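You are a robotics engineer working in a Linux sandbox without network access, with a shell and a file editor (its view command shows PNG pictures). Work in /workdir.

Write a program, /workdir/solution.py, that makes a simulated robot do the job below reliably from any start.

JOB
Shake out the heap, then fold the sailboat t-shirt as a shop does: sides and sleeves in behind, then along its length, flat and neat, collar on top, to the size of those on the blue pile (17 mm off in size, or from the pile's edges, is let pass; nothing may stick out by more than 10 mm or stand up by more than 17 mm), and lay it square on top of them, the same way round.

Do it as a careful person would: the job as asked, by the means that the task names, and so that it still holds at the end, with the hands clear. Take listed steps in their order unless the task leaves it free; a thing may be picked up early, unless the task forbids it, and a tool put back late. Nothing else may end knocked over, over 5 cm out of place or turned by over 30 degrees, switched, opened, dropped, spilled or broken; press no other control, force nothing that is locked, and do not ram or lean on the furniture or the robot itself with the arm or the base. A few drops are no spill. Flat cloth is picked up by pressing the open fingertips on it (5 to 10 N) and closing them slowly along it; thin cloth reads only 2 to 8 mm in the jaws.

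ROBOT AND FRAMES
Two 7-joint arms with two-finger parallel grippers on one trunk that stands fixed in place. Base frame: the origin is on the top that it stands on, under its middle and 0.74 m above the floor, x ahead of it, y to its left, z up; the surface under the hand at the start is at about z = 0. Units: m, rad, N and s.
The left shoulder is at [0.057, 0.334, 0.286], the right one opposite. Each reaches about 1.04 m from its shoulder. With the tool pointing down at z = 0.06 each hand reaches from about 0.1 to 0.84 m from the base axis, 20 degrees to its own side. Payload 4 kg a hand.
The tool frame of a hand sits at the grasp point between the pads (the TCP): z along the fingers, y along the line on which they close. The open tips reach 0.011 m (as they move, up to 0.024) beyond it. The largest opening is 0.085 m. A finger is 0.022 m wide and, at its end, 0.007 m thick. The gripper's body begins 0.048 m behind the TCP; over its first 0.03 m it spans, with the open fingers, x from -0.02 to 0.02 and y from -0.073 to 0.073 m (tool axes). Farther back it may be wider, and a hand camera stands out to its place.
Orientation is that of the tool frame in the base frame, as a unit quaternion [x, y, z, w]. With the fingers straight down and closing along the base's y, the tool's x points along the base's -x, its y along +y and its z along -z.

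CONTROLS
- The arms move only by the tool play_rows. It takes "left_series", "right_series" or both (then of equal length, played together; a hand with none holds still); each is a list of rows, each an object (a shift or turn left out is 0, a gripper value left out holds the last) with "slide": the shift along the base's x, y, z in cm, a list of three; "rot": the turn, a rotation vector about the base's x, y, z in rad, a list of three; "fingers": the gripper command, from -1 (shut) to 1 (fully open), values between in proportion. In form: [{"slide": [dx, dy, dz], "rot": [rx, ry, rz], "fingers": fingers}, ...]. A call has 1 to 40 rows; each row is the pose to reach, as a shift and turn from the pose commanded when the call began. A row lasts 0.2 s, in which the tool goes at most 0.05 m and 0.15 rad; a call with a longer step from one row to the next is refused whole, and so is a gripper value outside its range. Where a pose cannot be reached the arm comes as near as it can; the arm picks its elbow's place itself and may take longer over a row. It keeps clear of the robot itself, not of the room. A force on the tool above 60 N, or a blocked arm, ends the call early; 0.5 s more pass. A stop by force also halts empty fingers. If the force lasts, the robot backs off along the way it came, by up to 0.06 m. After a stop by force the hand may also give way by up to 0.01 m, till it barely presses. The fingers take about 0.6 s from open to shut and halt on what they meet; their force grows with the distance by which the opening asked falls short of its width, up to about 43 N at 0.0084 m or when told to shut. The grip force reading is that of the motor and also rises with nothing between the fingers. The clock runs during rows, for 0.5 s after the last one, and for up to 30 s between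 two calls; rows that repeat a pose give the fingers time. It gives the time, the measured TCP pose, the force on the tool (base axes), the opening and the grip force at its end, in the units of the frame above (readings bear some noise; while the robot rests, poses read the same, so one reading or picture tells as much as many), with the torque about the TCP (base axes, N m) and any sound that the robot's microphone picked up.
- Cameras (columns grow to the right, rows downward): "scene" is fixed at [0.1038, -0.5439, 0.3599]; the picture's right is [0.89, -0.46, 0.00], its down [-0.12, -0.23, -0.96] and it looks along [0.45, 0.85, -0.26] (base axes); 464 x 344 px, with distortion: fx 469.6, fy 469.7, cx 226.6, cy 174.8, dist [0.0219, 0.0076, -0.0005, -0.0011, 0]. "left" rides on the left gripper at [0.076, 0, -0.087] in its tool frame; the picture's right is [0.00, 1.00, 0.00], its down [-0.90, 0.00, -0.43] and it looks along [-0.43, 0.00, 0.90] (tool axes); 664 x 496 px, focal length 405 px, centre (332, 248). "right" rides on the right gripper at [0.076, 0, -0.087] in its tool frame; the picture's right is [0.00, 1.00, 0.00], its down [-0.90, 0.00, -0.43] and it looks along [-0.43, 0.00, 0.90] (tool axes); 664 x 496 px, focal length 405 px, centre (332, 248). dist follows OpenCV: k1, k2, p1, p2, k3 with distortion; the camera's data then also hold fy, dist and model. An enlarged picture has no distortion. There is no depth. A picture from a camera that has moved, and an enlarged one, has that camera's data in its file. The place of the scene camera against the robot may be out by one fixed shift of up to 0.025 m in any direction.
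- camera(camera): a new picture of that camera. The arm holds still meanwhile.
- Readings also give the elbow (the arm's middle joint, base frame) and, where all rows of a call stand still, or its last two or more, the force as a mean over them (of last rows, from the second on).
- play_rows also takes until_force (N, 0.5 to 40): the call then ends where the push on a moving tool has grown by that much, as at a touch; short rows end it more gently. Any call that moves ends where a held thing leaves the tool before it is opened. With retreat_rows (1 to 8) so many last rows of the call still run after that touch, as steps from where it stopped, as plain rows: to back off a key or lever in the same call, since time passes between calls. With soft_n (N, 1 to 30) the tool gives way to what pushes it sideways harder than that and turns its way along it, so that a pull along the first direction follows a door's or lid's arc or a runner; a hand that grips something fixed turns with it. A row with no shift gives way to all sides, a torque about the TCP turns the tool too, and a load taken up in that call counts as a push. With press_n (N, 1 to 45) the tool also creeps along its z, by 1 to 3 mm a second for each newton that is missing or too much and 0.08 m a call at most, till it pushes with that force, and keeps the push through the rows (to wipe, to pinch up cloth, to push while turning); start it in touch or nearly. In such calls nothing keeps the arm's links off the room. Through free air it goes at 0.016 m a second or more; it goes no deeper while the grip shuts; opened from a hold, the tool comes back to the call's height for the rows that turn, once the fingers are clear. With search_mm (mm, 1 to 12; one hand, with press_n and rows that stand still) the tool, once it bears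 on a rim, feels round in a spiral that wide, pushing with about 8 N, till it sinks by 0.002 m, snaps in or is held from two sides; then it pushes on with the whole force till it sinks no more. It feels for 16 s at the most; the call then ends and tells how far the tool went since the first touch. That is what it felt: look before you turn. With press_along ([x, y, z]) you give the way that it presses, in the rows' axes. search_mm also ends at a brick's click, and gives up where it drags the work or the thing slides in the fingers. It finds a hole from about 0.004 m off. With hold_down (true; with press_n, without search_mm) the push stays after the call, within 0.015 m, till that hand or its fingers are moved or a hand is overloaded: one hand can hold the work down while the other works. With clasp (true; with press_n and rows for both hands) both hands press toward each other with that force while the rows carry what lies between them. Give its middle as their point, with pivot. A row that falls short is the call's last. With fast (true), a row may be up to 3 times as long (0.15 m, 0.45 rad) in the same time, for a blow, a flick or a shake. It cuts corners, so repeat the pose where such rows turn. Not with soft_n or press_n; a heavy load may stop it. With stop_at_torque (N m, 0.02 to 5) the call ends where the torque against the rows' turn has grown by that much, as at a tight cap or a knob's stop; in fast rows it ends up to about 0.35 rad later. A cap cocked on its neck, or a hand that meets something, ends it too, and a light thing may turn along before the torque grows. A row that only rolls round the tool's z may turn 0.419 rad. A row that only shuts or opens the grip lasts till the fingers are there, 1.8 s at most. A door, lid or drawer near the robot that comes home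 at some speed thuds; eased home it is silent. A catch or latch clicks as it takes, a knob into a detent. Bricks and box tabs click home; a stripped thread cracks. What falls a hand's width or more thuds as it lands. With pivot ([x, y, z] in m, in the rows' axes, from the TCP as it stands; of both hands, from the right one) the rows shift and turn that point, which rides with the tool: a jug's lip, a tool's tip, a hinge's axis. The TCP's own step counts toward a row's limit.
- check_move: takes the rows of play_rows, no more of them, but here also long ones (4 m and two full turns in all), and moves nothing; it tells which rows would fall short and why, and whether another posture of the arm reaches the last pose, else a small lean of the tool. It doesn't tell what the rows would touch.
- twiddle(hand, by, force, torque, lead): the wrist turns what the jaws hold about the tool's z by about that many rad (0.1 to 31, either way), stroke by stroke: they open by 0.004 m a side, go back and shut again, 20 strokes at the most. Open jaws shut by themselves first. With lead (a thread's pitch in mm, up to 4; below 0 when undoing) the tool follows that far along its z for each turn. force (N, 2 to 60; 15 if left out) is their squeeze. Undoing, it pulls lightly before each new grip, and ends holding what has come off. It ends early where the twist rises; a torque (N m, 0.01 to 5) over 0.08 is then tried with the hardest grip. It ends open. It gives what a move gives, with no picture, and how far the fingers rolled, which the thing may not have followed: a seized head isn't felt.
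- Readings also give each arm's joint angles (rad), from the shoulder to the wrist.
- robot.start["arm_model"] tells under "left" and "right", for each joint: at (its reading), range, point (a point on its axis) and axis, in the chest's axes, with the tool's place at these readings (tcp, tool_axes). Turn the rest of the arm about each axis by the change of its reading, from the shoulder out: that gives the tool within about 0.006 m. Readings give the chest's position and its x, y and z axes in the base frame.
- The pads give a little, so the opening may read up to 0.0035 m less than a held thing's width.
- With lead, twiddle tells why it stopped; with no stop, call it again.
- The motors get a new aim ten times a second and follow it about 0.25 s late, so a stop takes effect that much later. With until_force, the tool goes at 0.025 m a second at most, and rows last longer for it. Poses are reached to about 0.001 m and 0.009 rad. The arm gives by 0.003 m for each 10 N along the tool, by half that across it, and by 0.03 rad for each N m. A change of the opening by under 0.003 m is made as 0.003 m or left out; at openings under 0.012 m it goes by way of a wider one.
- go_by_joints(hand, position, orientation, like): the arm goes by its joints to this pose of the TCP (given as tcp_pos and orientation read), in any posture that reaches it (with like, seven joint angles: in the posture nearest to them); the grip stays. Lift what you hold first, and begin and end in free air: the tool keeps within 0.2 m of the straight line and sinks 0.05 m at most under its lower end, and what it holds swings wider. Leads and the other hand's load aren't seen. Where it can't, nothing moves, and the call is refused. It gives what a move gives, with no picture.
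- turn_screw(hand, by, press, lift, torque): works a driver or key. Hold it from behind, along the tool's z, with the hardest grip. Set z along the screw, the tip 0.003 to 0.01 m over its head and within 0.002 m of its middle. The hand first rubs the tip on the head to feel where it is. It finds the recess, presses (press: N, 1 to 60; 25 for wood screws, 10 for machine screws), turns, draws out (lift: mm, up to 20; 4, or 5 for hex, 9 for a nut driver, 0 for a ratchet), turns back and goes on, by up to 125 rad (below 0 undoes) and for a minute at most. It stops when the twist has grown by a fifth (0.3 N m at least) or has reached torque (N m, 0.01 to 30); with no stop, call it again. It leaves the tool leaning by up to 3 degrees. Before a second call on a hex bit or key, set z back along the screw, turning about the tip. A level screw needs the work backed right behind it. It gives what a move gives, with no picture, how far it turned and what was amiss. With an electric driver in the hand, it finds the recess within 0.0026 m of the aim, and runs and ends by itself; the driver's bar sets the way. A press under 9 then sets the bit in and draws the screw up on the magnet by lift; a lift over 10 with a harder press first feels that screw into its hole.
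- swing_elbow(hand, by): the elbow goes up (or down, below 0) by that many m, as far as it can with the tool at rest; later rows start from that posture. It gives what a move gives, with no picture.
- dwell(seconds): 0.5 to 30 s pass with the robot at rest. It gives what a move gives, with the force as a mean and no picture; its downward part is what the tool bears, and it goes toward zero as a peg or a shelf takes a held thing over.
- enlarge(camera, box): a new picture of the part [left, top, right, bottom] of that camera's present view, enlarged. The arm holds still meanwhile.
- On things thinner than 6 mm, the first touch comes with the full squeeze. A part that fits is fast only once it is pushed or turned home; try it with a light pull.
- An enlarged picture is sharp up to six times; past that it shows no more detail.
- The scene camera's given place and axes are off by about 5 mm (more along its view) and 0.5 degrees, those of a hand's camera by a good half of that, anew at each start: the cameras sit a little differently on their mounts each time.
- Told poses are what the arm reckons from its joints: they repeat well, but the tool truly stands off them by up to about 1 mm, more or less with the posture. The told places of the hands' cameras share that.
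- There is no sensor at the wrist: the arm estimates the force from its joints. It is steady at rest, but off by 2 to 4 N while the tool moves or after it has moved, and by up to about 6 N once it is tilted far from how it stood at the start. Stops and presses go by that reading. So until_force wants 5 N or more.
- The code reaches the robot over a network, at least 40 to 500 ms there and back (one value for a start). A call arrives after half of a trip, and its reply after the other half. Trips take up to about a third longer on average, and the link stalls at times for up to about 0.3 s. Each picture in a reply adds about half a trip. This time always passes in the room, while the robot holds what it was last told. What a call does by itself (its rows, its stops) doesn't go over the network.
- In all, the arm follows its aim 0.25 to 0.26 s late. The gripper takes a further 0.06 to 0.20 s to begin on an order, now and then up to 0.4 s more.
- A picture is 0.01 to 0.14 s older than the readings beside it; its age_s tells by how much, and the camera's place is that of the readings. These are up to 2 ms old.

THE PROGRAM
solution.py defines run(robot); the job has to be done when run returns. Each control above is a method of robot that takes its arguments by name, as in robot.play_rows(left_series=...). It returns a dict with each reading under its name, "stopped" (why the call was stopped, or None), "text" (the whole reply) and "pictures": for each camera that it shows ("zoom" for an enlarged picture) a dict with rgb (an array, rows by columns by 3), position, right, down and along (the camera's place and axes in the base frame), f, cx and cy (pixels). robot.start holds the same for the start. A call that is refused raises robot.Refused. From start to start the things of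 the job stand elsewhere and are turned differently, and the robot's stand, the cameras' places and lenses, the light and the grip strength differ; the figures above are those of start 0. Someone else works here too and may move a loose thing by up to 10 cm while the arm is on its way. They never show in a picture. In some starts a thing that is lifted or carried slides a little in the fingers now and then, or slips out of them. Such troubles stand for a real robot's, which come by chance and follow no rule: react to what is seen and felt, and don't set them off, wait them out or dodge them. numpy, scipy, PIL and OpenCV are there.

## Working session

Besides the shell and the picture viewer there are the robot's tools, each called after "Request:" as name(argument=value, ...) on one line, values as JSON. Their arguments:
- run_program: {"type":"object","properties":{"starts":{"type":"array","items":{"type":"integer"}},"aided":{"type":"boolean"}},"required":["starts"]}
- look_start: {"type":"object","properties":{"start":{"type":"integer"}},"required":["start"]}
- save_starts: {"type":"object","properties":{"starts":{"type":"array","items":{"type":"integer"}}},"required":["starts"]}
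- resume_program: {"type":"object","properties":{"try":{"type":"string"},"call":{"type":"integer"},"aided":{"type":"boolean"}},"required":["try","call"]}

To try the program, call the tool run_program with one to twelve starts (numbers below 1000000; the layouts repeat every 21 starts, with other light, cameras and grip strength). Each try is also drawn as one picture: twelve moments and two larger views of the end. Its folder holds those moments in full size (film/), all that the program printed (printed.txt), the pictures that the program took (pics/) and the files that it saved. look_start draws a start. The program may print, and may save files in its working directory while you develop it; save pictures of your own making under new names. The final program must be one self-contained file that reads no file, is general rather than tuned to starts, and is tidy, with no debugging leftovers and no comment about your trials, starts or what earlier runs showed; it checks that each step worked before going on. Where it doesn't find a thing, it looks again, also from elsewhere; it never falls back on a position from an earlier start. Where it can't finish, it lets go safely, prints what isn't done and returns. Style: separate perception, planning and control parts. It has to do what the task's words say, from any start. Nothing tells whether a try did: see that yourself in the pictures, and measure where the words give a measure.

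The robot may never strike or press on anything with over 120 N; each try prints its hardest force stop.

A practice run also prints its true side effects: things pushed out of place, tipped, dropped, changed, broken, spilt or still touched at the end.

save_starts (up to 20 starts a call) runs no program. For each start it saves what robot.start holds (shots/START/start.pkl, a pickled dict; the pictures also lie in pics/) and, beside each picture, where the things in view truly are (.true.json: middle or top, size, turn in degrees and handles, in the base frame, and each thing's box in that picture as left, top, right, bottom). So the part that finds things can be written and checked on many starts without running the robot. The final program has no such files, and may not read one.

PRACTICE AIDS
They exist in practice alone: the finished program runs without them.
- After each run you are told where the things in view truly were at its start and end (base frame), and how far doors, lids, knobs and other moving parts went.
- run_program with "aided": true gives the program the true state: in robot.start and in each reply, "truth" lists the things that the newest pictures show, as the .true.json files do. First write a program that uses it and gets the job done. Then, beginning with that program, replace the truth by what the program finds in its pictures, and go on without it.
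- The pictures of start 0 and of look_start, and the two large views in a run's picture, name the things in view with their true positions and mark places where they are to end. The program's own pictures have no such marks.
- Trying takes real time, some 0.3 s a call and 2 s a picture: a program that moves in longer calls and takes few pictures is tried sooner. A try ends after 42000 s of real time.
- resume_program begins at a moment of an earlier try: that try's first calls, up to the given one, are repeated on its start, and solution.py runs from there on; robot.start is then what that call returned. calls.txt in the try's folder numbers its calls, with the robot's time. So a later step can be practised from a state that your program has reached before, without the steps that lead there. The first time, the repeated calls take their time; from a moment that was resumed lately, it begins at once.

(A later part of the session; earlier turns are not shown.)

```bash
cd /workdir; cat src/a_base.py; sed -n 1,286p src/c_space.py
```

```text
import contextlib
import copy
import itertools
import re

import cv2
import numpy as np
from scipy import ndimage, spatial, stats
from scipy.spatial.transform import Rotation

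HANDS = ("left", "right")
OTHER = {"left": "right", "right": "left"}
UP = np.array([0.0, 0.0, 1.0])


class Failure(Exception):
    """A step did not work; the text says what."""


class Blocked(Failure):
    """The arms cannot make a move."""


class Slipped(Failure):
    """The cloth has left a hand."""


class Misfolded(Failure):
    """The shirt has to be opened again, from the way it now lies."""

    def __init__(self, text, lie):
        super().__init__(text)
        self.lie = lie


def unit(v):
    v = np.asarray(v, float)
    return v / max(np.linalg.norm(v), 1e-9)


def along(angle):
    return np.array([np.cos(angle), np.sin(angle)])


def bearing(v):
    return float(np.arctan2(v[1], v[0]))


def left_of(v):
    return np.array([-v[1], v[0]])


def rotated(v, angle):
    return np.cos(angle) * v + np.sin(angle) * left_of(v)


def wrap(angle):
    return (angle + np.pi) % (2 * np.pi) - np.pi


# ----------------------------------------------------------------------------
# The robot's geometry
#
# A hand's pose is [x, y, z, heading, lean x, lean y]: the place of the shut
# fingertips, the direction in which the hand camera stands out, and the tilt
# (rad) that moves the wrist that way from straight above the tips.
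# ----------------------------------------------------------------------------

SHOULDER = {"left": np.array([0.06, 0.33, 0.286]), "right": np.array([0.06, -0.33, 0.286])}
UPPER_ARM, FOREARM, WRIST_TO_TCP, TCP_TO_TIP = 0.4208, 0.3143, 0.3095, 0.024
FULL_OPENING = 0.085
HANDY_PLACE = np.array([0.45, 0.0])  # where both hands work most freely
CAMERA_PLACE = np.array([0.076, 0.0, -0.087])
CAMERA_AXES = np.array([[0.0, 1.0, 0.0], [-0.903, 0.0, -0.43], [-0.43, 0.0, 0.903]])
# Balls that cover a hand: x, y, z in the tool frame, and radius.
HAND_BALLS = np.array([
    [0, 0, 0.005, 0.022], [0, 0.04, -0.008, 0.016], [0, -0.04, -0.008, 0.016],
    [0, 0.035, -0.05, 0.028], [0, -0.035, -0.05, 0.028],
    [0, 0, -0.10, 0.045], [0.078, 0, -0.095, 0.035], [-0.036, 0, -0.105, 0.027], [0, 0, -0.16, 0.05],
    [0.056, 0.025, -0.156, 0.026], [0.056, -0.025, -0.156, 0.026],
    [0, 0, -0.235, 0.048], [0, 0, -WRIST_TO_TCP, 0.06]])


def pose(xy, z, heading, lean=(0.0, 0.0)):
    return np.array([xy[0], xy[1], z, heading, lean[0], lean[1]], float)


def tool_frames(poses):
    """TCP positions and orientation matrices of an array of poses."""
    poses = np.atleast_2d(poses)
    c, s, zero = np.cos(poses[:, 3]), np.sin(poses[:, 3]), np.zeros(len(poses))
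    upright = np.stack([c, s, zero, s, -c, zero, zero, zero, zero - 1], 1).reshape(-1, 3, 3)
    axes = Rotation.from_rotvec(np.stack([-poses[:, 5], poses[:, 4], zero], 1)).as_matrix() @ upright
    return poses[:, :3] - TCP_TO_TIP * axes[:, :, 2], axes


def pose_of(tcp, axes, near_heading):
    """The pose of a tool frame, with the heading unwound to lie near the one given."""
    back = -axes[:, 2]
    lean = unit(back[:2]) * np.arccos(np.clip(back[2], -1, 1))
    x_axis = Rotation.from_rotvec([lean[1], -lean[0], 0]).apply(axes[:, 0])
    heading = near_heading + wrap(bearing(x_axis) - near_heading)
    return np.r_[tcp + TCP_TO_TIP * axes[:, 2], heading, lean]


class Postures:
    """An arm's elbow-up postures at an array of poses."""

    def __init__(self, hand, poses):
        poses = np.atleast_2d(poses)
        self.hand, shoulder = hand, SHOULDER[hand]
        self.tcp, self.axes = tool_frames(poses)
        self.wrist = self.tcp - WRIST_TO_TCP * self.axes[:, :, 2]
        reach = self.wrist - shoulder
        span = np.linalg.norm(reach, axis=1)
        self.azimuth = np.arctan2(reach[:, 1], reach[:, 0])
        out = np.stack([np.cos(self.azimuth), np.sin(self.azimuth), 0 * span], 1)
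        spread = np.arccos(np.clip((UPPER_ARM ** 2 + span ** 2 - FOREARM ** 2) / (2 * UPPER_ARM * span), -1, 1))
        self.pitch = np.arccos(reach[:, 2] / span) - spread
        self.bend = np.arccos(np.clip((span ** 2 - UPPER_ARM ** 2 - FOREARM ** 2) / (2 * UPPER_ARM * FOREARM), -1, 1))
        self.elbow = shoulder + UPPER_ARM * (np.sin(self.pitch)[:, None] * out + np.cos(self.pitch)[:, None] * UP)
        slope = (self.pitch + self.bend)[:, None]
        across = np.cross(UP, out)
        forearm = np.stack([np.cos(slope) * out - np.sin(slope) * UP, across,
                            np.sin(slope) * out + np.cos(slope) * UP], 1)
        local = forearm @ self.axes
        self.twist = np.arctan2(local[:, 1, 2], local[:, 0, 2])
        self.flex = np.arccos(np.clip(local[:, 2, 2], -1, 1))
        plain_roll = poses[:, 3] - self.azimuth
        self.roll = plain_roll + wrap(np.arctan2(local[:, 2, 1], local[:, 2, 0]) - plain_roll)
        # Room left to the nearest limit, in metres; a radian counts as 0.2 m.
        self.slack = np.min([span - 0.25, 0.724 - span, 0.2 * (2.0 - self.flex), 0.2 * (self.flex - 0.2),
                             0.2 * (2.85 - np.abs(self.roll)), 0.2 * (2.4 - np.abs(self.azimuth)),
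                             0.2 * (2.0 - np.abs(self.twist)), 0.1 * (self.pitch - 0.1)], axis=0)

    def joints(self):
        """Joint angles of the first posture."""
        side = -1 if self.hand == "left" else 1
        return [float(a[0]) for a in (side * self.azimuth, self.pitch, 0 * self.pitch, self.bend,
                                      -side * self.twist, self.flex, side * self.roll)]

    def balls(self):
        """Centres (pose, ball, xyz) and radii of balls that cover the hand, then the arm."""
        hand = self.tcp[:, None] + np.einsum("nij,kj->nki", self.axes, HAND_BALLS[:, :3])
        shoulder = SHOULDER[self.hand]
        arm = [self.wrist + t * (self.elbow - self.wrist) for t in (0.25, 0.5, 0.75, 1.0)]
        arm += [shoulder + t * (self.elbow - shoulder) for t in (0.75, 0.5, 0.25)]
        return np.concatenate([hand, np.stack(arm, 1)], 1), np.r_[HAND_BALLS[:, 3], [0.055] * len(arm)]


# ----------------------------------------------------------------------------
# Planning: free space, ways through it, and places to look from
#
# A path is an array of poses; a move is a dict of equally long paths by hand.
# ----------------------------------------------------------------------------

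POSTS = np.array([[0.06, 0.33, 0.055, 0.34], [0.06, -0.33, 0.055, 0.34], [-0.01, 0.0, 0.05, 0.9]])  # x, y, radius, top
UNSEEN_WALLS = np.array([[1.0, 0.0, 0.53], [0.0, 1.0, 0.52], [0.0, -1.0, 0.52]])  # allowed for until the table is known
MARGIN, SITE_MARGIN, EXTRA_MARGIN = 0.012, 0.02, 0.023
ARM_ROOM = 0.03  # between a working arm and a waiting one
EXTRA_LEANS = np.array([np.zeros(2)] + [r * along(a) for r in (0.2, 0.4, 0.6, 0.85) for a in np.arange(8) * np.pi / 4])
BASELINE = 0.11
SIGHT_TILT = 0.26  # from the fingers to the middle of what the hand camera sees past them


def raised(poses, dz):
    return poses + np.array([0, 0, dz, 0, 0, 0])


def turned(poses, angle):
    return poses + np.array([0, 0, 0, angle, 0, 0])


def in_steps(move, step, turn):
    """The move cut into rows no longer than step (m) and turn (rad), and each row's place along the old paths."""
    counts = 1
    for path in move.values():
        change = np.diff(path, axis=0)
        angles = np.abs(change[:, 3]) + np.linalg.norm(change[:, 4:], axis=1)
        lengths = np.linalg.norm(change[:, :3], axis=1) + TCP_TO_TIP * np.linalg.norm(change[:, 4:], axis=1)
        counts = np.maximum(counts, np.ceil(np.maximum(lengths / step, angles / turn)).astype(int))
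    places = np.concatenate([k + np.arange(1, n + 1) / n for k, n in enumerate(counts)])
    knots = np.arange(len(counts) + 1)
    return {hand: np.column_stack([np.interp(places, knots, column) for column in np.transpose(path)])
            for hand, path in move.items()}, places


def arm_gap(one, other):
    """The room between two arms' balls, pose by pose."""
    (a, a_radii), (b, b_radii) = one, other
    return (np.linalg.norm(a[:, :, None] - b[:, None], axis=-1) - a_radii[:, None] - b_radii).min((1, 2))


def crossing(move):
    """How far the right hand gets to the left of the left one."""
    return np.max(move["right"][:, 1] - move["left"][:, 1]) if len(move) == 2 else 0.0


def shortage(room):
    """The cost of having next to no room."""
    return 1500 * max(0.0, 0.003 - room)


class Space:
    """Tells how much room the arms have among the table, the walls, the pile and the robot itself."""

    def __init__(self):
        self.table = None
        self.pile = None
        self.margin = MARGIN
        self.side_lean = 0.6

    def but(self, **changes):
        """A copy with another pile, margin, or limit to how far a pinching hand leans sideways."""
        other = copy.copy(self)
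        vars(other).update(changes)
        return other

    def from_walls(self, xy):
        walls = self.table.walls if self.table else UNSEEN_WALLS
        return np.min(walls[:, 2] - xy[..., :2] @ walls[:, :2].T, axis=-1, initial=1.0)

    def room(self, hand, poses):
        """Room to spare at each pose (negative where it won't do), and the arm's balls."""
        arm = Postures(hand, poses)
        centres, radii = arm.balls()
        n = len(HAND_BALLS)
        beside = np.linalg.norm(centres[:, :n, None, :2] - POSTS[:, :2], axis=-1) - POSTS[:, 2]
        posts = np.maximum(beside, centres[:, :n, None, 2] - POSTS[:, 3]).min(-1) - radii[:n]
        walls = self.from_walls(centres) - radii
        room = [arm.slack, posts.min(1), (centres[:, 3:n, 2] - radii[3:n]).min(1) + 0.01,
                walls[:, :n].min(1) + 0.005, walls[:, n + 2:].min(1) - 0.06]
        if self.table is not None:
            room.append(self.table.inside(centres[:, :n]).min(1) + 0.08)
        if self.pile is not None:
            apart = np.maximum(self.pile.distance(centres[:, 1:n]) - 0.01, centres[:, 1:n, 2] - self.pile.height)
            room.append((apart - radii[1:n]).min(1) + 0.01)
        return np.min(room, axis=0), (centres, radii)

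    def is_risky(self, move):
        """Whether a hand on its path would surely touch a wall, or the arms could get entangled."""
        balls = (Postures(hand, path).balls() for hand, path in move.items())
        return (any((self.from_walls(centres) - radii)[:, :len(HAND_BALLS)].min() < -0.018 for centres, radii in balls)
                or crossing(move) > 0.22)

    def pair_room(self, pairs):
        """Room to spare with both hands at each pair of poses."""
        (left, left_balls), (right, right_balls) = (self.room(hand, pairs[:, k]) for k, hand in enumerate(HANDS))
        return np.min([left, right, arm_gap(left_balls, right_balls)], axis=0)

    def leaned(self, hand, path, beside=None):
        """The path leant as little as gives the arm room (beside another arm's balls): cost, path, room, balls."""
        count, kinds = len(path), len(EXTRA_LEANS)
        extra = np.tile(EXTRA_LEANS, (count, 1, 1))
        extra[0] = np.outer(np.linspace(-1, 1, kinds), self.side_lean * along(path[0, 3]))  # both fingertips have to touch
        options = path[:, None] + np.pad(extra, ((0, 0), (0, 0), (4, 0)))
        room, (centres, radii) = self.room(hand, options.reshape(-1, 6))
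        if beside is not None:
            room = np.minimum(room, arm_gap((centres, radii), (np.repeat(beside[0], kinds, 0), beside[1])))
        room = room.reshape(count, kinds)
        low = np.clip(1.3 - path[:, 2:3] / 0.15, 0.2, 1.0)
        cost = 300 * np.clip(self.margin - room, 0, None) + 2 * low * (extra ** 2).sum(-1)
        total, back = cost[0], []
        for k in range(1, count):
            ways = total[:, None] + 2 * ((extra[k - 1][:, None] - extra[k]) ** 2).sum(-1)
            back.append(ways.argmin(0))
            total = ways.min(0) + cost[k]
        picks = [int(total.argmin())]
        for step in back[::-1]:
            picks.insert(0, step[picks[0]])
        chosen = np.arange(count), picks
        return total.min(), options[chosen], room[chosen].min(), (centres.reshape(count, kinds, -1, 3)[chosen], radii)

    def ways_round(self, hand, path):
        """The path with the gripper put round either way (it grips alike after a half turn), leant to fit."""
        roll = Postures(hand, path).roll
        middle = np.round(-(roll.max() + roll.min()) / 2 / np.pi)
        options = []
        for halves in (middle - 1, middle, middle + 1):
            farthest = np.abs(roll + halves * np.pi).max()
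            if farthest < 3.7 or halves == middle:
                plain = turned(path, halves * np.pi)
                cost, *rest = self.leaned(hand, plain)
                options.append((cost + 0.05 * farthest, *rest, plain))
        return options

    def fit(self, paths, wanted=1, limit=np.inf, known=None):
        """The best ways to give one or two paths to the hands: cost, move, and which path each hand takes.

        Pairs that cannot cost less than limit are left out; known keeps the work on single paths between calls.
        """
        known = {} if known is None else known

        def ways(hand, path):
            key = hand, path.tobytes(), self.side_lean
            known[key] = known.get(key) or self.ways_round(hand, path)
            return known[key]

        if len(paths) == 1:
            found = [(cost + shortage(min(room, self.aside(hand, path)[1] - ARM_ROOM)), {hand: path}, {hand: 0})
                     for hand in HANDS for cost, path, room, _, _ in ways(hand, paths[0])]
            return sorted(found, key=lambda item: item[0])[:wanted]
        pairs = [(pair[0][0] + pair[1][0] + shortage(min(pair[0][2], pair[1][2])), pair, order) for order in ((0, 1), (1, 0))
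                 for pair in itertools.product(*(ways(hand, paths[k]) for hand, k in zip(HANDS, order)))]
        found = []
        for least, pair, order in sorted(pairs, key=lambda item: item[0]):
            if least >= (found[wanted - 1][0] if len(found) >= wanted else limit):
                break
            fits = [option[:4] for option in pair]
            if arm_gap(fits[0][3], fits[1][3]).min() < self.margin:
                for k in (0, 1, 0):
                    fits[k] = self.leaned(HANDS[k], pair[k][4], fits[1 - k][3])
            move = {hand: fitted[1] for hand, fitted in zip(HANDS, fits)}
            rows, _ = in_steps({hand: np.vstack([path[0], path]) for hand, path in move.items()}, 0.04, 0.2)
            room = self.pair_room(np.stack([rows[hand] for hand in HANDS], 1)).min()
            cost = fits[0][0] + fits[1][0] + shortage(room) + np.interp(crossing(move), (0.03, 0.14, 0.5), (0, 3, 90))
            found = sorted(found + [(cost, move, dict(zip(HANDS, order)))], key=lambda item: item[0])
        return found[:wanted]

    def parks(self, hand):
        """Poses in which a hand waits, the one farthest from the other arm first."""
        side = 1 if hand == "left" else -1
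        poses = np.array([pose(SHOULDER[hand][:2] + reach * along(side * a), z, side * a) for z in (0.17, 0.34)
                          for a in (0.6, 0.2, -0.2, -0.45, -0.7, -1.0) for reach in (0.41, 0.34, 0.54)])
        room = self.room(hand, poses)[0]
        return poses[room >= min(0.01, room.max())]

    def aside(self, busy, path, *preferred):
        """Where the other hand waits while one follows a path, and the room that this leaves between the arms."""
        options = np.array([*preferred, *self.parks(OTHER[busy])])
        (waiting, radii), (working, _) = Postures(OTHER[busy], options).balls(), Postures(busy, path).balls()
        gaps = arm_gap((waiting, radii), (working.reshape(1, -1, 3), np.tile(radii, len(path))))
        best = np.argmax(np.minimum(gaps, 0.08))
        return options[best], gaps[best]

    def way(self, start, goal, margin, seed):
        """A list of pairs of poses by which both empty hands get from one pair to another, or None.

        Where the straight way is blocked, trees of free ways are grown from both ends until they meet.
        """
        ends = np.array([start, goal])
        tightness = self.pair_room(ends) - 0.004

        def distance(a, b):
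            return np.abs((a - b) * [1, 1, 1, 0.15, 0.25, 0.25]).max((-1, -2))

        def advance(a, b):
            rows = np.linspace(a, b, int(distance(a, b) / 0.02) + 2)
            needed = np.minimum(tightness + 0.05 * distance(rows[:, None], ends), margin).min(1)
            blocked = np.flatnonzero(self.pair_room(rows) < needed)
            return rows[max(blocked[0] - 2, 0)] if len(blocked) else b

        def grow(tree, target):
            branch = tree[int(np.argmin(distance(np.array([branch[-1] for branch in tree]), target)))]
            tree.append(branch + [advance(branch[-1], target)])
            return tree[-1]

        random = np.random.default_rng(seed)
        trees, target = ([[start]], [[goal]]), goal
        for attempt in range(1500):
            first = grow(trees[attempt % 2], target)
            second = grow(trees[1 - attempt % 2], first[-1])
            if second[-1] is first[-1]:
                break
            target = start + random.random((2, 1)).round() * (goal - start)
            moved = random.random((2, 1)) < 0.7
            target = target + moved * random.normal(0, [0.15, 0.15, 0.12, 0.7, 0.25, 0.25], (2, 6))
            target[:, 2] = np.maximum(target[:, 2], ends[:, :, 2].min())
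        else:
            return None
        route = (first + second[-2::-1])[::-1 if attempt % 2 else 1]
        for _ in range(2):
            route = [p for a, b in zip(route, route[1:]) for p in np.linspace(a, b, 4)[:-1]] + route[-1:]
            short, k = route[:1], 0
            while k < len(route) - 1:
                k = next((n for n in range(len(route) - 1, k + 1, -1) if advance(route[k], route[n]) is route[n]), k + 1)
                short.append(route[k])
            route = short
        return route

    def step_aside(self, poses, hand):
        """A pose a short way beside a hand's, from which its camera gets a second view."""
        options = [{**poses, hand: poses[hand] + np.r_[BASELINE * along(poses[hand][3] + angle), 0, 0, 0, 0]}
                   for angle in (np.pi / 2, -np.pi / 2, 0.0, np.pi)]
        room = self.pair_room(np.array([[option[name] for name in HANDS] for option in options]))
        return options[np.argmax(room.clip(max=0.02))][hand]

    def lookouts(self, hand, points, now, height):
        """Poses from which the hand's camera sees the points, best first, with the camera's places."""
        target = (points.min(0) + points.max(0)) / 2
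        offsets = [np.zeros(2)] + [r * along(a) for r in (0.1, 0.2, 0.3, 0.42) for a in np.arange(8) * np.pi / 4]
        grid = np.array([[*(target[:2] + offset), height + rise, heading] for offset in offsets
                         for rise in (0.0, 0.06, 0.12, 0.18) for heading in np.arange(-6, 6) * np.pi / 6])
        place = grid[:, :3]
        aim = target - place
        slant = np.arctan2(np.linalg.norm(aim[:, :2], axis=1), -aim[:, 2])
        lean = -SIGHT_TILT * along(grid[:, 3]).T - aim[:, :2] * (slant / (np.linalg.norm(aim[:, :2], axis=1) + 1e-9))[:, None]
        poses = np.column_stack([grid, lean])
        tcp, axes = tool_frames(poses)
        poses[:, :3] += place - (tcp + axes @ CAMERA_PLACE)
        poses[:, 3] -= 2 * np.pi * np.round(Postures(hand, poses).roll / (2 * np.pi))
        room, (centres, radii) = self.room(hand, poses)
        rays = (points[None] - place[:, None]) @ axes @ CAMERA_AXES.T
        x, y = rays[..., 0] / rays[..., 2], rays[..., 1] / rays[..., 2]
        missed = 1 - ((np.abs(x) < 0.76) & (y > -0.57) & clear_of_fingers(x * 1.05, y + 0.02)).mean(1)
        cost = (10 * missed + (missed > 0) + slant + 1.5 * (place[:, 2] - height) + 0.04 * np.abs(poses[:, 3] - now[3])
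                + 0.1 * np.linalg.norm(poses[:, 4:], axis=1) - 0.5 * place[:, 1] * SHOULDER[hand][1] - 5 * room.clip(max=0.03))
        order = [k for k in np.argsort(cost) if room[k] > 0.012]
        return [(cost[k], poses[k], place[k], (centres[k:k + 1], radii)) for k in order]

    def viewpoints(self, points, now, height, pair):
        """Poses for both hands to look at the points, and the hands that look (two, apart, if pair), best first."""
        def hides(place, balls):
            centres, radii = balls[0][0], balls[1]
            rays = points - place
            share = np.clip((centres - place) @ rays.T / (rays ** 2).sum(1), 0, 1)
            distance = np.linalg.norm(place + share[..., None] * rays - centres[:, None], axis=-1)
            return (distance < radii[:, None] + 0.015).any()

        lookouts = {hand: self.lookouts(hand, points, now[hand], height) for hand in HANDS}
        ranked = sorted(((item, hand) for hand in HANDS for item in lookouts[hand][:40]), key=lambda e: e[0][0])
        for (_, first, place, balls), hand in ranked:
            other = OTHER[hand]
            if pair:
                for _, second, there, its_balls in lookouts[other][:250]:
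                    if (np.linalg.norm(there[:2] - place[:2]) > 0.19 and arm_gap(balls, its_balls)[0] > 0.06
                            and not hides(place, its_balls) and not hides(there, balls)):
                        return {hand: first, other: second}, [hand, other]
            else:
                for rest in (now[other], *self.parks(other)):
                    its_balls = Postures(other, rest).balls()
                    if rest[2] > 0.15 and arm_gap(balls, its_balls)[0] > 0.14 and not hides(place, its_balls):
                        return {hand: first, other: rest}, [hand]
        raise Failure("no place to look from was found")
```

```bash
cd /workdir/dev; cat v15.py; ./py v15.py 024 465 475 468 469 473
```

```text
import sys
from runview import *
b=sys.argv[1]; rows=[]
for s in sys.argv[2:]:
    r=Run(f'{b}_start{s}'); n0=r.g('BODY')[0][1]; n1=r.g('STRIP')[0][1]; ims=[]
    seen=[e[1] for e in r.g('SEEN') if n0<=e[1]<=n1][:4]
    for n in seen:
        box=Box(r.body.at(0,0.10),r.body.angle,0,0); hx,hy,res=0.245,0.14,0.0013
        im=pic(r.last(n)[0],box,hx,hy,res,0.006)
        pl=[x for x in r.g('PLAN') if x[1]>=n][0][2]; v=[nums(t) for t in re.findall(r'array\(\[([^\]]*)\]',pl)]
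        P=lambda a:(int((a[0]+hx)/res),int((hy-a[1])/res))
        for k,p in enumerate(v):
            q=box.local(np.array(p[:2])); d=box.local(box.centre+along(p[3]+np.pi/2))*(0.004 if k%2 else 0.018); c=(0,0,255) if k<2 else (0,255,0)
            cv2.line(im,P(q-d),P(q+d),c,1); cv2.circle(im,P(q+d),3,c,1); cv2.circle(im,P(q-d),3,c,1)
        ims.append(label(im,f'{s} db{pl.split()[2]} '+' '.join(re.findall(r'float64\(([^)]*)',pl))))
    rows.append(np.hstack(ims+[ims[0]*0]*(4-len(ims))))
cv2.imwrite('/workdir/view/a.png',np.vstack(rows))
```

View /workdir/view/a.png

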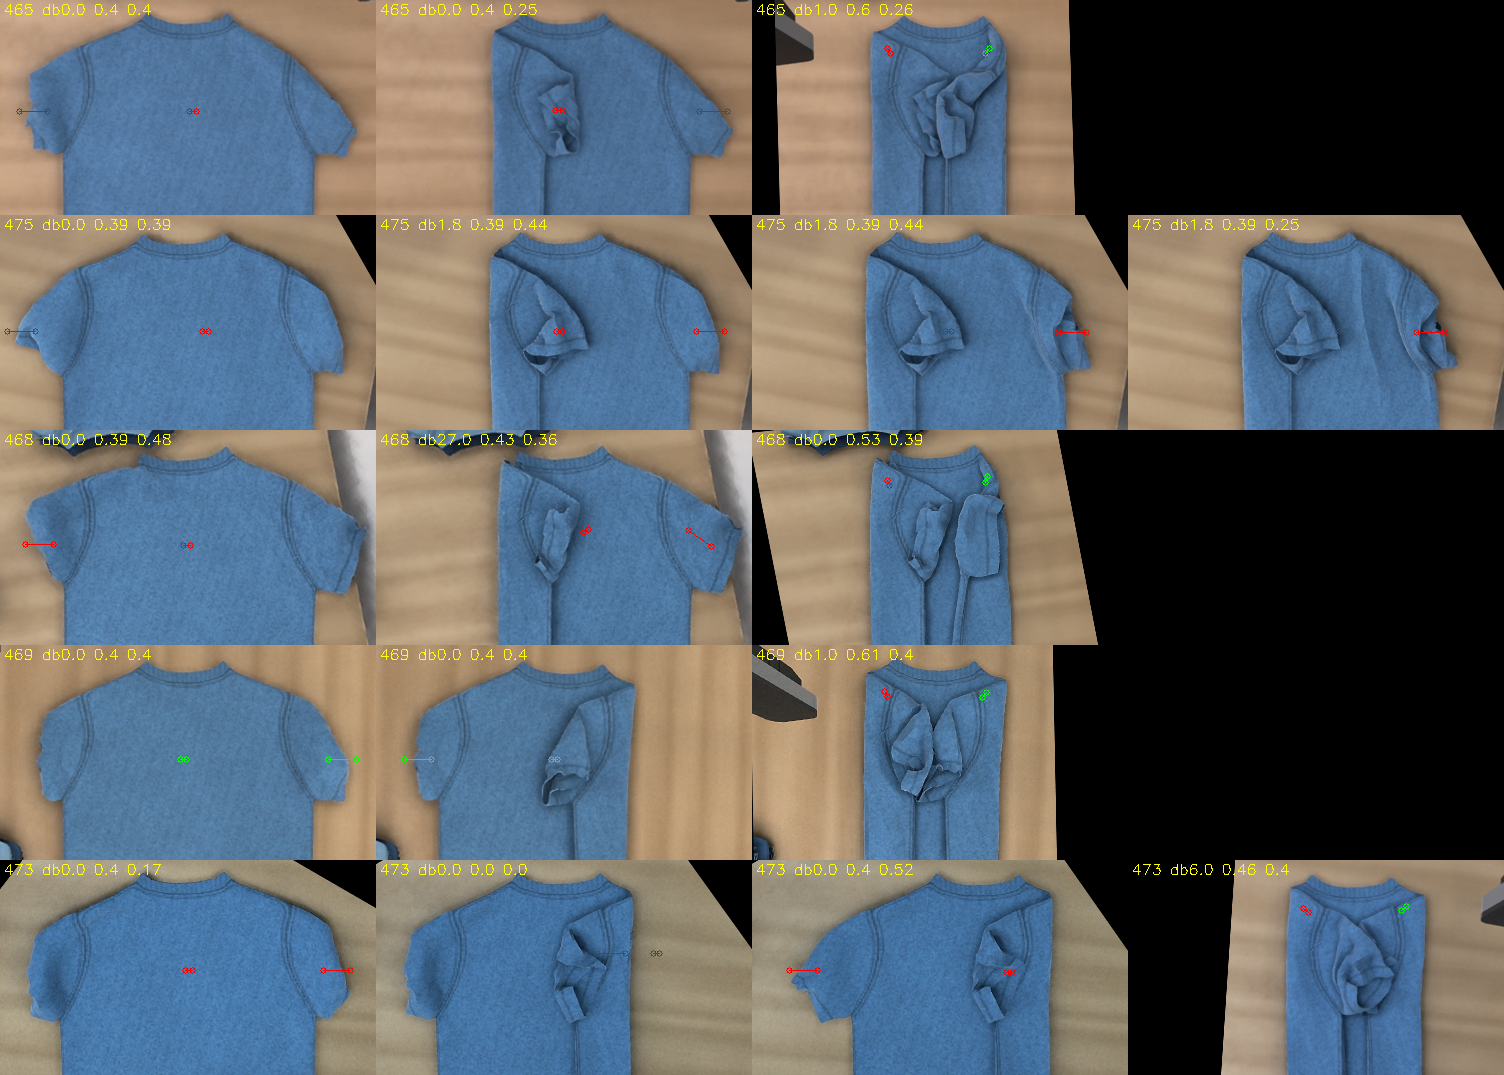

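```bash
cd /workdir/dev; ./py v15.py 022 404 405 416 426 409; cp ../view/a.png ../view/b.png; ./py v14.py 022 404 405 416 426 409 400 410 411
```

```text
(no output)
```

View /workdir/view/b.png

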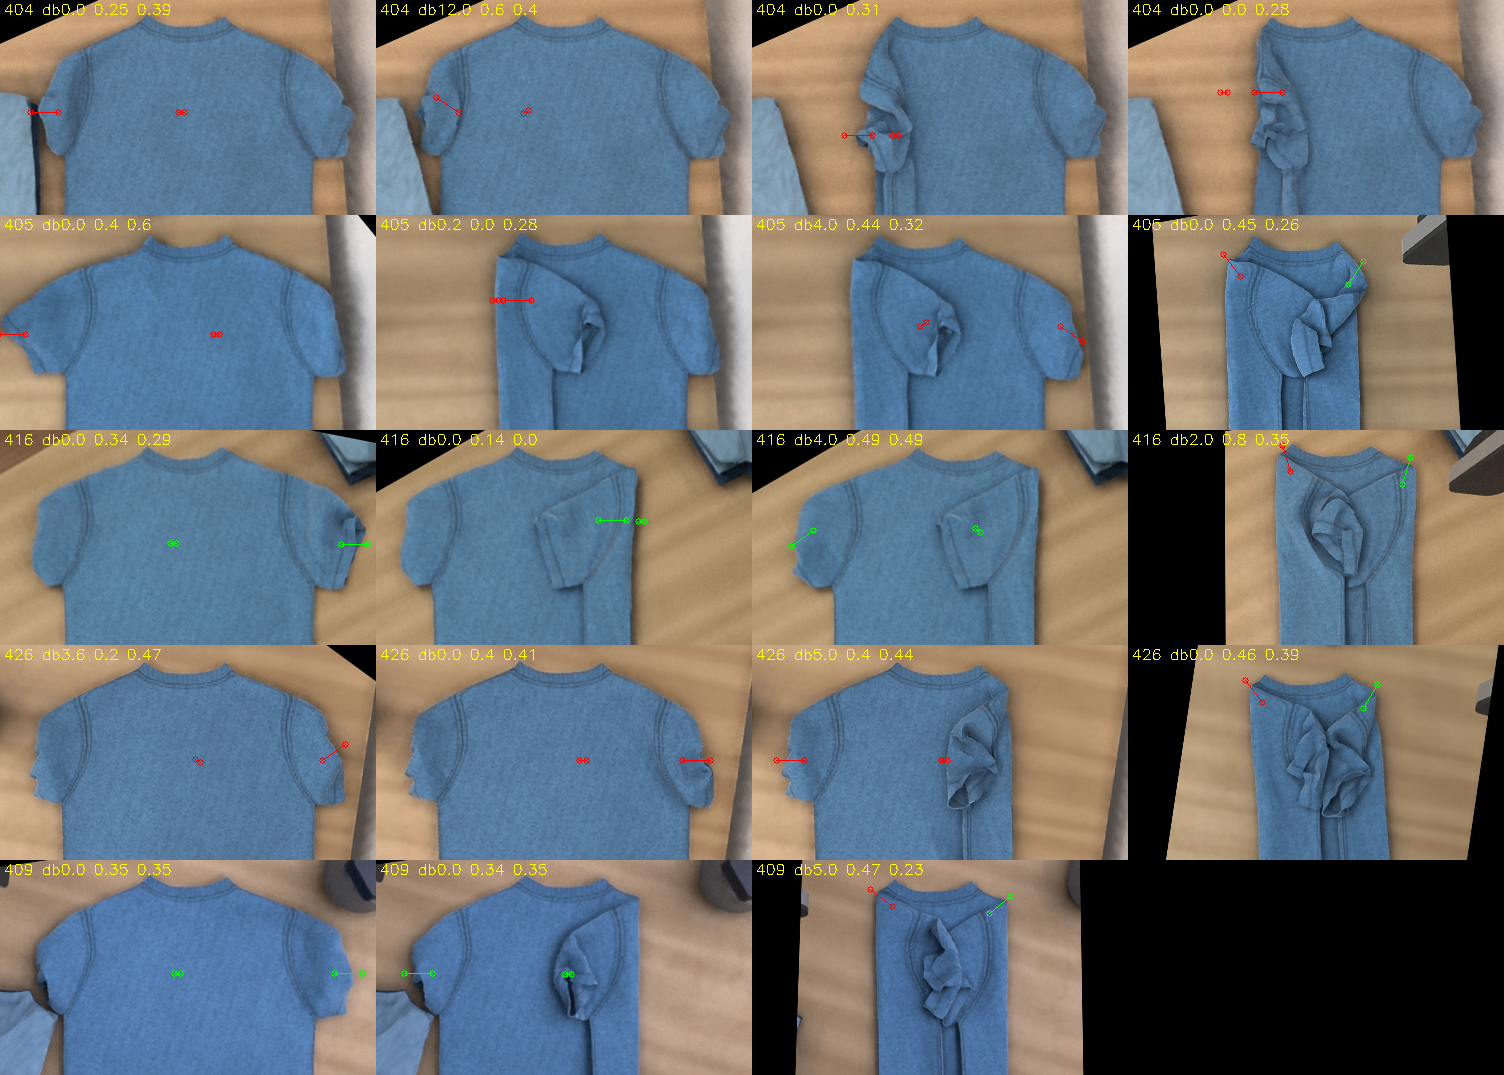

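View /workdir/view/a.png

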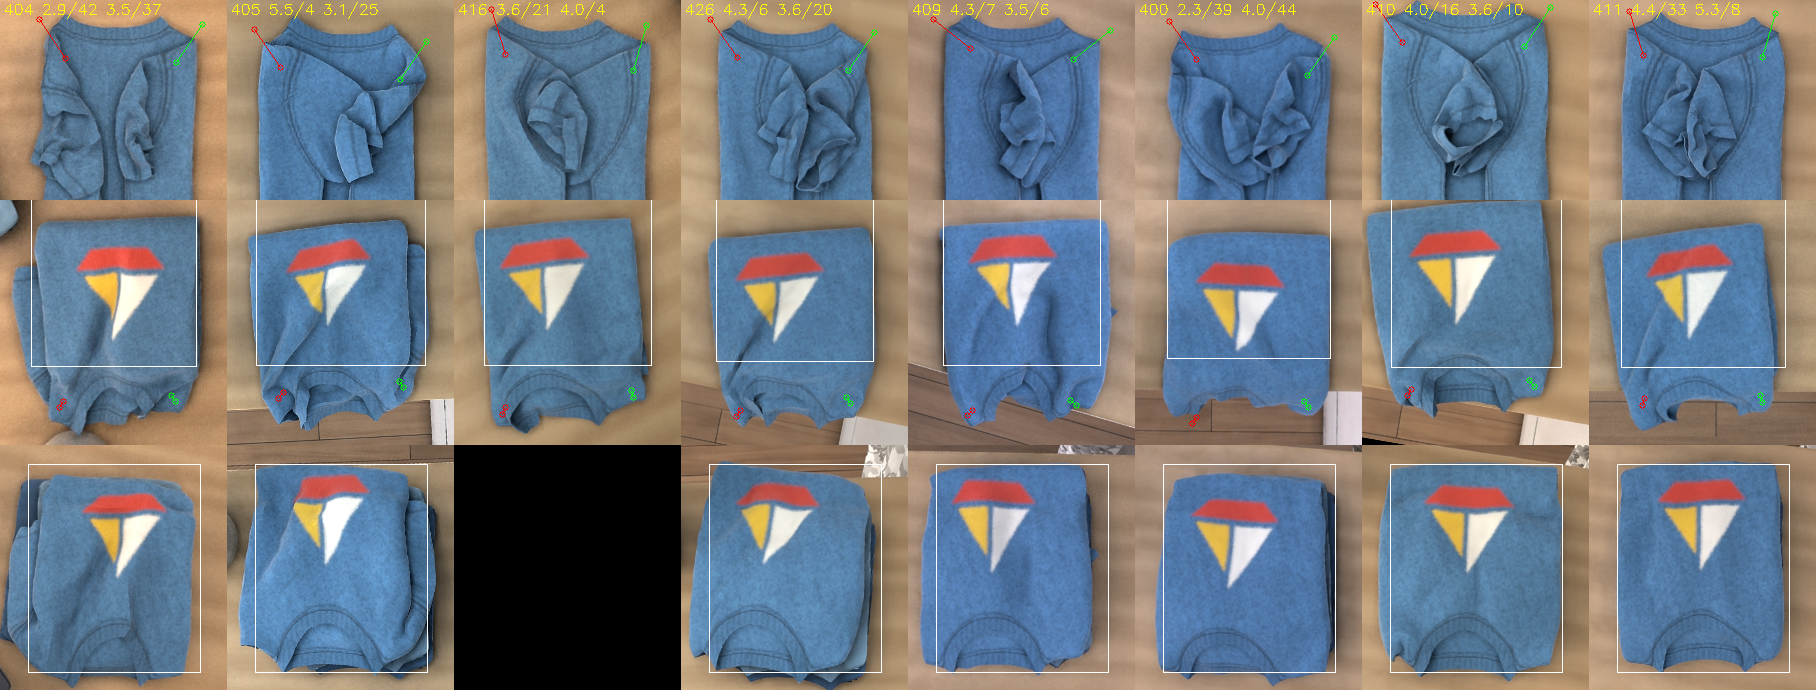

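```bash
cd /workdir/runs; grep -n "SITE\|BODY\|FLAT" 024_start463/log.txt | cut -c1-200; awk '/^#(9[0-9]|10[0-9]|11[0-9]|12[0-5]) /' 024_start463/log.txt | cut -c1-420 | sed 's/; no clear posture.*//; s/F=\[[^]]*\]//g; s/real=[0-9]*//' | cut -c1-300 | head -34; grep -c . 024_start463/log.txt; for s in 022_start426 024_start465 022_start405; do grep -o "real=[0-9]*" $s/log.txt | cut -d= -f2 | awk -v s=$s '{t+=$1; if(NR==95||NR==120||NR==200) printf "%s call %d: %d s; ", s, NR, t} END{print ""}'; done; ls ../dev/exp*.py; cat ../dev/xp.py
```

```text
60:SITE [ 0.31 -0.1 ] 1.5707963267948966
107:FLAT True 0.321 0.438 [-0.027 -0.029] [array([0.162, 0.204, 0.192]), array([0.161, 0.184, 0.198])]
108:BODY [ 0.002 -0.01 ] -0.03597076589397563 0.321 0.4380264058902128
#90 dwell n=0 {'seconds': 0.5}  t=197.4
#91 enlarge n=0 {'camera': 'left', 'box': [0, 0, 664, 496]}  t=None
#92 check_move n=25 {}  t=None !! right hand would fall short: row 13, 14, 15, 16, 17, 18, 19, 20, 21, 22, 23, 24, 25 (row 13: joint 4 at its end (1 is at the shoulder); short by 0.004 m and 0.035 rad
#93 play_rows n=11 {}  t=211.9 l:[0.206, -0.034, 0.356] w=0.0355 g=0.0  q=[0.8, 0.0, -0.3, 1.7, -0.1, 1.2, -1.0] e=[0.07, 0.32, 0.71] r:[0.28, -0.332, 0.15] w=0.0365 g=0.1  q=[0.3, 0.1, -0.1, 2.5, 0.5, 0.6, 0.1] e=[0.08, -0.33, 0.71]
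#94 check_move n=14 {}  t=None !! right hand would fall short: row 2, 3, 4, 5, 6, 7, 8, 9, 10, 11, 12, 13, 14 (row 2: joint 4 at its end (1 is at the shoulder); short by 0.004 m and 0.035 rad
#95 check_move n=14 {}  t=None !! right hand would fall short: row 2, 3, 4, 5, 6, 7, 8, 9, 10, 11, 12, 13, 14 (row 2: joint 4 at its end (1 is at the shoulder); short by 0.016 m and 0.087 rad
#96 check_move n=14 {}  t=None !! right hand would fall short: row 2, 3, 4, 5, 6, 7, 8, 9, 10, 11, 12, 13, 14 (row 2: joint 4 at its end (1 is at the shoulder); short by 0.016 m and 0.087 rad
#97 check_move n=13 {}  t=None !! right hand would fall short: row 2, 3, 4, 5, 6, 7, 8, 9, 10, 11, 12, 13 (row 2: joint 4 at its end (1 is at the shoulder); short by 0.013 m and 0.087 rad
#98 check_move n=13 {}  t=None !! right hand would fall short: row 2, 3, 4, 5, 6, 7, 8, 9, 10, 11, 12, 13 (row 2: joint 4 at its end (1 is at the shoulder); short by 0.013 m and 0.087 rad
#99 check_move n=15 {}  t=None !! right hand would fall short: row 3, 4, 5, 6, 7, 8, 9, 10, 11, 12, 13, 14, 15 (row 3: joint 4 at its end (1 is at the shoulder); short by 0.013 m and 0.105 rad
#100 play_rows n=1 {}  t=215.0 l:[0.203, -0.028, 0.334] w=0.0355 g=0.0  q=[0.8, 0.1, -0.3, 1.8, -0.1, 1.1, -1.0] e=[0.08, 0.32, 0.71] r:[0.273, -0.325, 0.143] w=0.0365 g=0.1  q=[0.4, 0.1, -0.1, 2.5, 0.6, 0.6, -0.0] e=[0.09, -0.32, 0.7]
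#101 check_move n=14 {}  t=None !! right hand would fall short: row 2, 3, 4, 5, 6, 7, 8, 9, 10, 11, 12, 13, 14 (row 2: joint 4 at its end (1 is at the shoulder); short by 0.013 m and 0.105 rad
#102 check_move n=19 {}  t=None !! right hand would fall short: row 2, 3, 4, 5, 6, 7, 8, 9, 10, 11, 12, 13, 14, 16, 17, 18, 19 (row 2: joint 4 at its end (1 is at the shoulder); short by 0.005 m and 0.035 rad
#103 check_move n=19 {}  t=None !! right hand would fall short: row 2, 3, 4, 5, 6, 7, 8, 9, 10, 11, 12, 13, 14, 16, 17, 18, 19 (row 2: joint 4 at its end (1 is at the shoulder); short by 0.005 m and 0.035 rad
#104 check_move n=21 {}  t=None !! right hand would fall short: row 1, 2, 3, 4, 5, 6, 7, 8, 9, 10, 18, 19, 20, 21 (row 1: joint 4 at its end (1 is at the shoulder); short by 0.007 m and 0.017 rad
#105 check_move n=21 {}  t=None !! right hand would fall short: row 1, 2, 3, 4, 5, 6, 7, 8, 9, 10, 18, 19, 20, 21 (row 1: joint 4 at its end (1 is at the shoulder); short by 0.007 m and 0.017 rad
#106 check_move n=20 {}  t=None !! right hand would fall short: row 2, 3, 4, 5, 6, 7, 8, 9, 10, 11, 12, 13, 14, 15, 16, 17, 18, 19, 20 (row 2: joint 4 at its end (1 is at the shoulder); short by 0.003 m and 0.035 rad
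#107 check_move n=20 {}  t=None !! right hand would fall short: row 2, 3, 4, 5, 6, 7, 8, 9, 10, 11, 12, 13, 14, 15, 16, 17, 18, 19, 20 (row 2: joint 4 at its end (1 is at the shoulder); short by 0.003 m and 0.035 rad
#108 check_move n=21 {}  t=None !! right hand would fall short: row 3, 4, 5, 6, 7, 8, 9, 10, 11, 12, 13, 14, 15, 16, 17, 18, 19, 20, 21 (row 3: joint 4 at its end (1 is at the shoulder); short by 0.007 m and 0.052 rad
#109 play_rows n=1 {}  t=219.7 l:[0.202, -0.025, 0.322] w=0.0355 g=0.1  q=[0.8, 0.1, -0.3, 1.8, -0.1, 1.1, -0.9] e=[0.08, 0.32, 0.71] r:[0.269, -0.32, 0.14] w=0.0365 g=0.0  q=[-0.2, 0.2, -0.9, 2.5, 0.8, 0.7, -0.2] e=[0.12, -0.35, 0.7]
#110 swing_elbow n=0 {'hand': 'right', 'by': 0.02392195397073225}  t=220.8 r:[0.269, -0.32, 0.14] w=0.0365 g=0.0  q=[-0.2, 0.2, -0.9, 2.5, 0.8, 0.7, -0.2] e=[0.12, -0.35, 0.7] !! right hand out of reach, approached as far as the arm can: row 1
#111 check_move n=20 {}  t=None !! right hand would fall short: row 2, 3, 4, 5, 6, 7, 8, 9, 10, 11, 12, 13, 14, 15, 16, 17, 18, 19, 20 (row 2: joint 4 at its end (1 is at the shoulder); short by 0.007 m and 0.052 rad
#112 check_move n=13 {}  t=None !! right hand would fall short: row 1, 2, 3, 4, 5, 6, 7, 8, 9, 10, 11, 12, 13 (row 1: joint 4 at its end (1 is at the shoulder); short by 0.007 m and 0.052 rad
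#113 swing_elbow n=0 {'hand': 'right', 'by': 0.02387133926669847}  t=222.5 r:[0.269, -0.32, 0.14] w=0.0365 g=0.1  q=[-0.2, 0.2, -0.9, 2.5, 0.8, 0.7, -0.2] e=[0.12, -0.35, 0.7] !! right hand out of reach, approached as far as the arm can: row 1
#114 check_move n=13 {}  t=None !! right hand would fall short: row 1, 2, 3, 4, 5, 6, 7, 8, 9, 10, 11, 12, 13 (row 1: joint 4 at its end (1 is at the shoulder); short by 0.007 m and 0.052 rad
#115 check_move n=15 {}  t=None !! right hand would fall short: row 1, 2, 3, 4, 5, 6, 7, 8, 9, 10, 11, 12, 13, 14, 15 (row 1: joint 4 at its end (1 is at the shoulder); short by 0.007 m and 0.035 rad
#116 swing_elbow n=0 {'hand': 'right', 'by': 0.023879236194938352}  t=224.3 r:[0.269, -0.32, 0.14] w=0.0365 g=0.0  q=[-0.2, 0.2, -0.9, 2.5, 0.8, 0.7, -0.2] e=[0.12, -0.35, 0.7] !! right hand out of reach, approached as far as the arm can: row 1
#117 check_move n=15 {}  t=None !! right hand would fall short: row 1, 2, 3, 4, 5, 6, 7, 8, 9, 10, 11, 12, 13, 14, 15 (row 1: joint 4 at its end (1 is at the shoulder); short by 0.007 m and 0.035 rad
#118 check_move n=14 {}  t=None !! right hand would fall short: row 1, 2, 3, 4, 5, 6, 7, 8, 9, 10, 11, 12, 13, 14 (row 1: joint 4 at its end (1 is at the shoulder); short by 0.007 m and 0.035 rad
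#119 swing_elbow n=0 {'hand': 'right', 'by': 0.023885619506963423}  t=226.1 r:[0.269, -0.32, 0.14] w=0.0365 g=0.2  q=[-0.2, 0.2, -0.9, 2.5, 0.8, 0.7, -0.2] e=[0.12, -0.35, 0.7] !! right hand out of reach, approached as far as the arm can: row 1
#120 check_move n=14 {}  t=None !! right hand would fall short: row 1, 2, 3, 4, 5, 6, 7, 8, 9, 10, 11, 12, 13, 14 (row 1: joint 4 at its end (1 is at the shoulder); short by 0.007 m and 0.035 rad
#121 check_move n=16 {}  t=None !! right hand would fall short: row 2, 3, 4, 5, 6, 7, 8, 9, 10, 11, 12, 13, 14, 15, 16 (row 2: joint 4 at its end (1 is at the shoulder); short by 0.009 m and 0.07 rad
#122 swing_elbow n=0 {'hand': 'right', 'by': 0.023879236194938352}  t=227.8 r:[0.269, -0.32, 0.14] w=0.0365 g=0.1  q=[-0.2, 0.2, -0.9, 2.5, 0.8, 0.7, -0.2] e=[0.12, -0.35, 0.7] !! right hand out of reach, approached as far as the arm can: row 1
#123 check_move n=16 {}  t=None !! right hand would fall short: row 2, 3, 4, 5, 6, 7, 8, 9, 10, 11, 12, 13, 14, 15, 16 (row 2: joint 4 at its end (1 is at the shoulder); short by 0.009 m and 0.07 rad
156
022_start426 call 95: 2871 s; 022_start426 call 120: 3478 s; 022_start426 call 200: 6380 s; 
024_start465 call 95: 2206 s; 024_start465 call 120: 2596 s; 
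022_start405 call 95: 2218 s; 022_start405 call 120: 3196 s; 022_start405 call 200: 5475 s; 
../dev/exp1.py
../dev/exp10.py
../dev/exp11.py
../dev/exp12.py
../dev/exp2.py
../dev/exp3.py
../dev/exp4.py
../dev/exp5.py
../dev/exp6.py
../dev/exp7.py
../dev/exp8.py
../dev/exp9.py
"""Helpers for experiments."""
import os,sys,time,pickle,numpy as np
from sol import *
import logger
np.set_printoptions(precision=3,suppress=True,linewidth=220)
def variant(tag):
    os.makedirs('/tmp/var',exist_ok=True)
    for k in range(100):
        try: os.close(os.open(f'/tmp/var/{tag}_{k}',os.O_CREAT|os.O_EXCL)); return k
        except FileExistsError: pass
def state(r,label):
    t=r.shirt(); print('STATE',label,{k:v for k,v in t.items() if k not in('name','box')},flush=True); return t
def true_pile(r):
    for t in r.start['truth']:
        if 'folded' in t['name'] and t['centre'][2]>0.02: return Box(t['centre'][:2],np.radians(t['yaw']+90),0.18,0.22,0.031)
def assign(job,paths,verbose=True):
    """paths: two pose paths; picks hands and headings."""
    best=None
    for order in (HANDS,HANDS[::-1]):
        rows,_=in_steps(dict(zip(order,paths)),0.04,0.2)
        rows={h:np.vstack([p[0],rows[h]]) for h,p in zip(order,paths)}
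        m,room=job.space.with_best_headings(rows)
        if best is None or room>best[1]: best={h:turned(p,m[h][0,3]-p[0,3]) for h,p in zip(order,paths)},room
    if verbose: print('  plan room',round(best[1],3),{h:p[0] for h,p in best[0].items()})
    return best[0]
def grab(job,move,opening=0.055,sweeps=None):
    a=job.arms
    a.travel({h:raised(p[0],0.05) for h,p in move.items()},opening,0.14)
    a.pinch({h:p[0] for h,p in move.items()},opening,sweeps)
    print('  jaws',[a.jaws(h) for h in move])
def shake(job,d,amp=0.04,n=2,dz=0.0):
    a=job.arms; s=np.r_[amp*np.asarray(d),dz,0,0,0]
    seq=[1,1,-1,-1]*n+[0,0]
    a.play({h:a.pose[h]+np.outer(seq,s) for h in HANDS},fast=True)
def overhead(job,r,label,centre,half=0.27):
    pts=np.array([[centre[0]+dx,centre[1]+dy,0] for dx in(-half,0,half) for dy in(-half,0,half)])
    v=job.arms.look(pts,0.5)[0]; state(r,label)
    c=Cloth(v,job.table,job.space.pile); return c
def start(robot,tag,mock=False):
    if not mock: sys.stdout=open('log.txt','w',buffering=1)
    k=variant(tag); print('variant',k,os.getcwd(),time.strftime('%X'))
    r=logger.Logged(robot); r._shirt=[t for t in robot.start['truth'] if 'sail' in t['name']][0] if robot.start.get('truth') else None
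    return r,k
```

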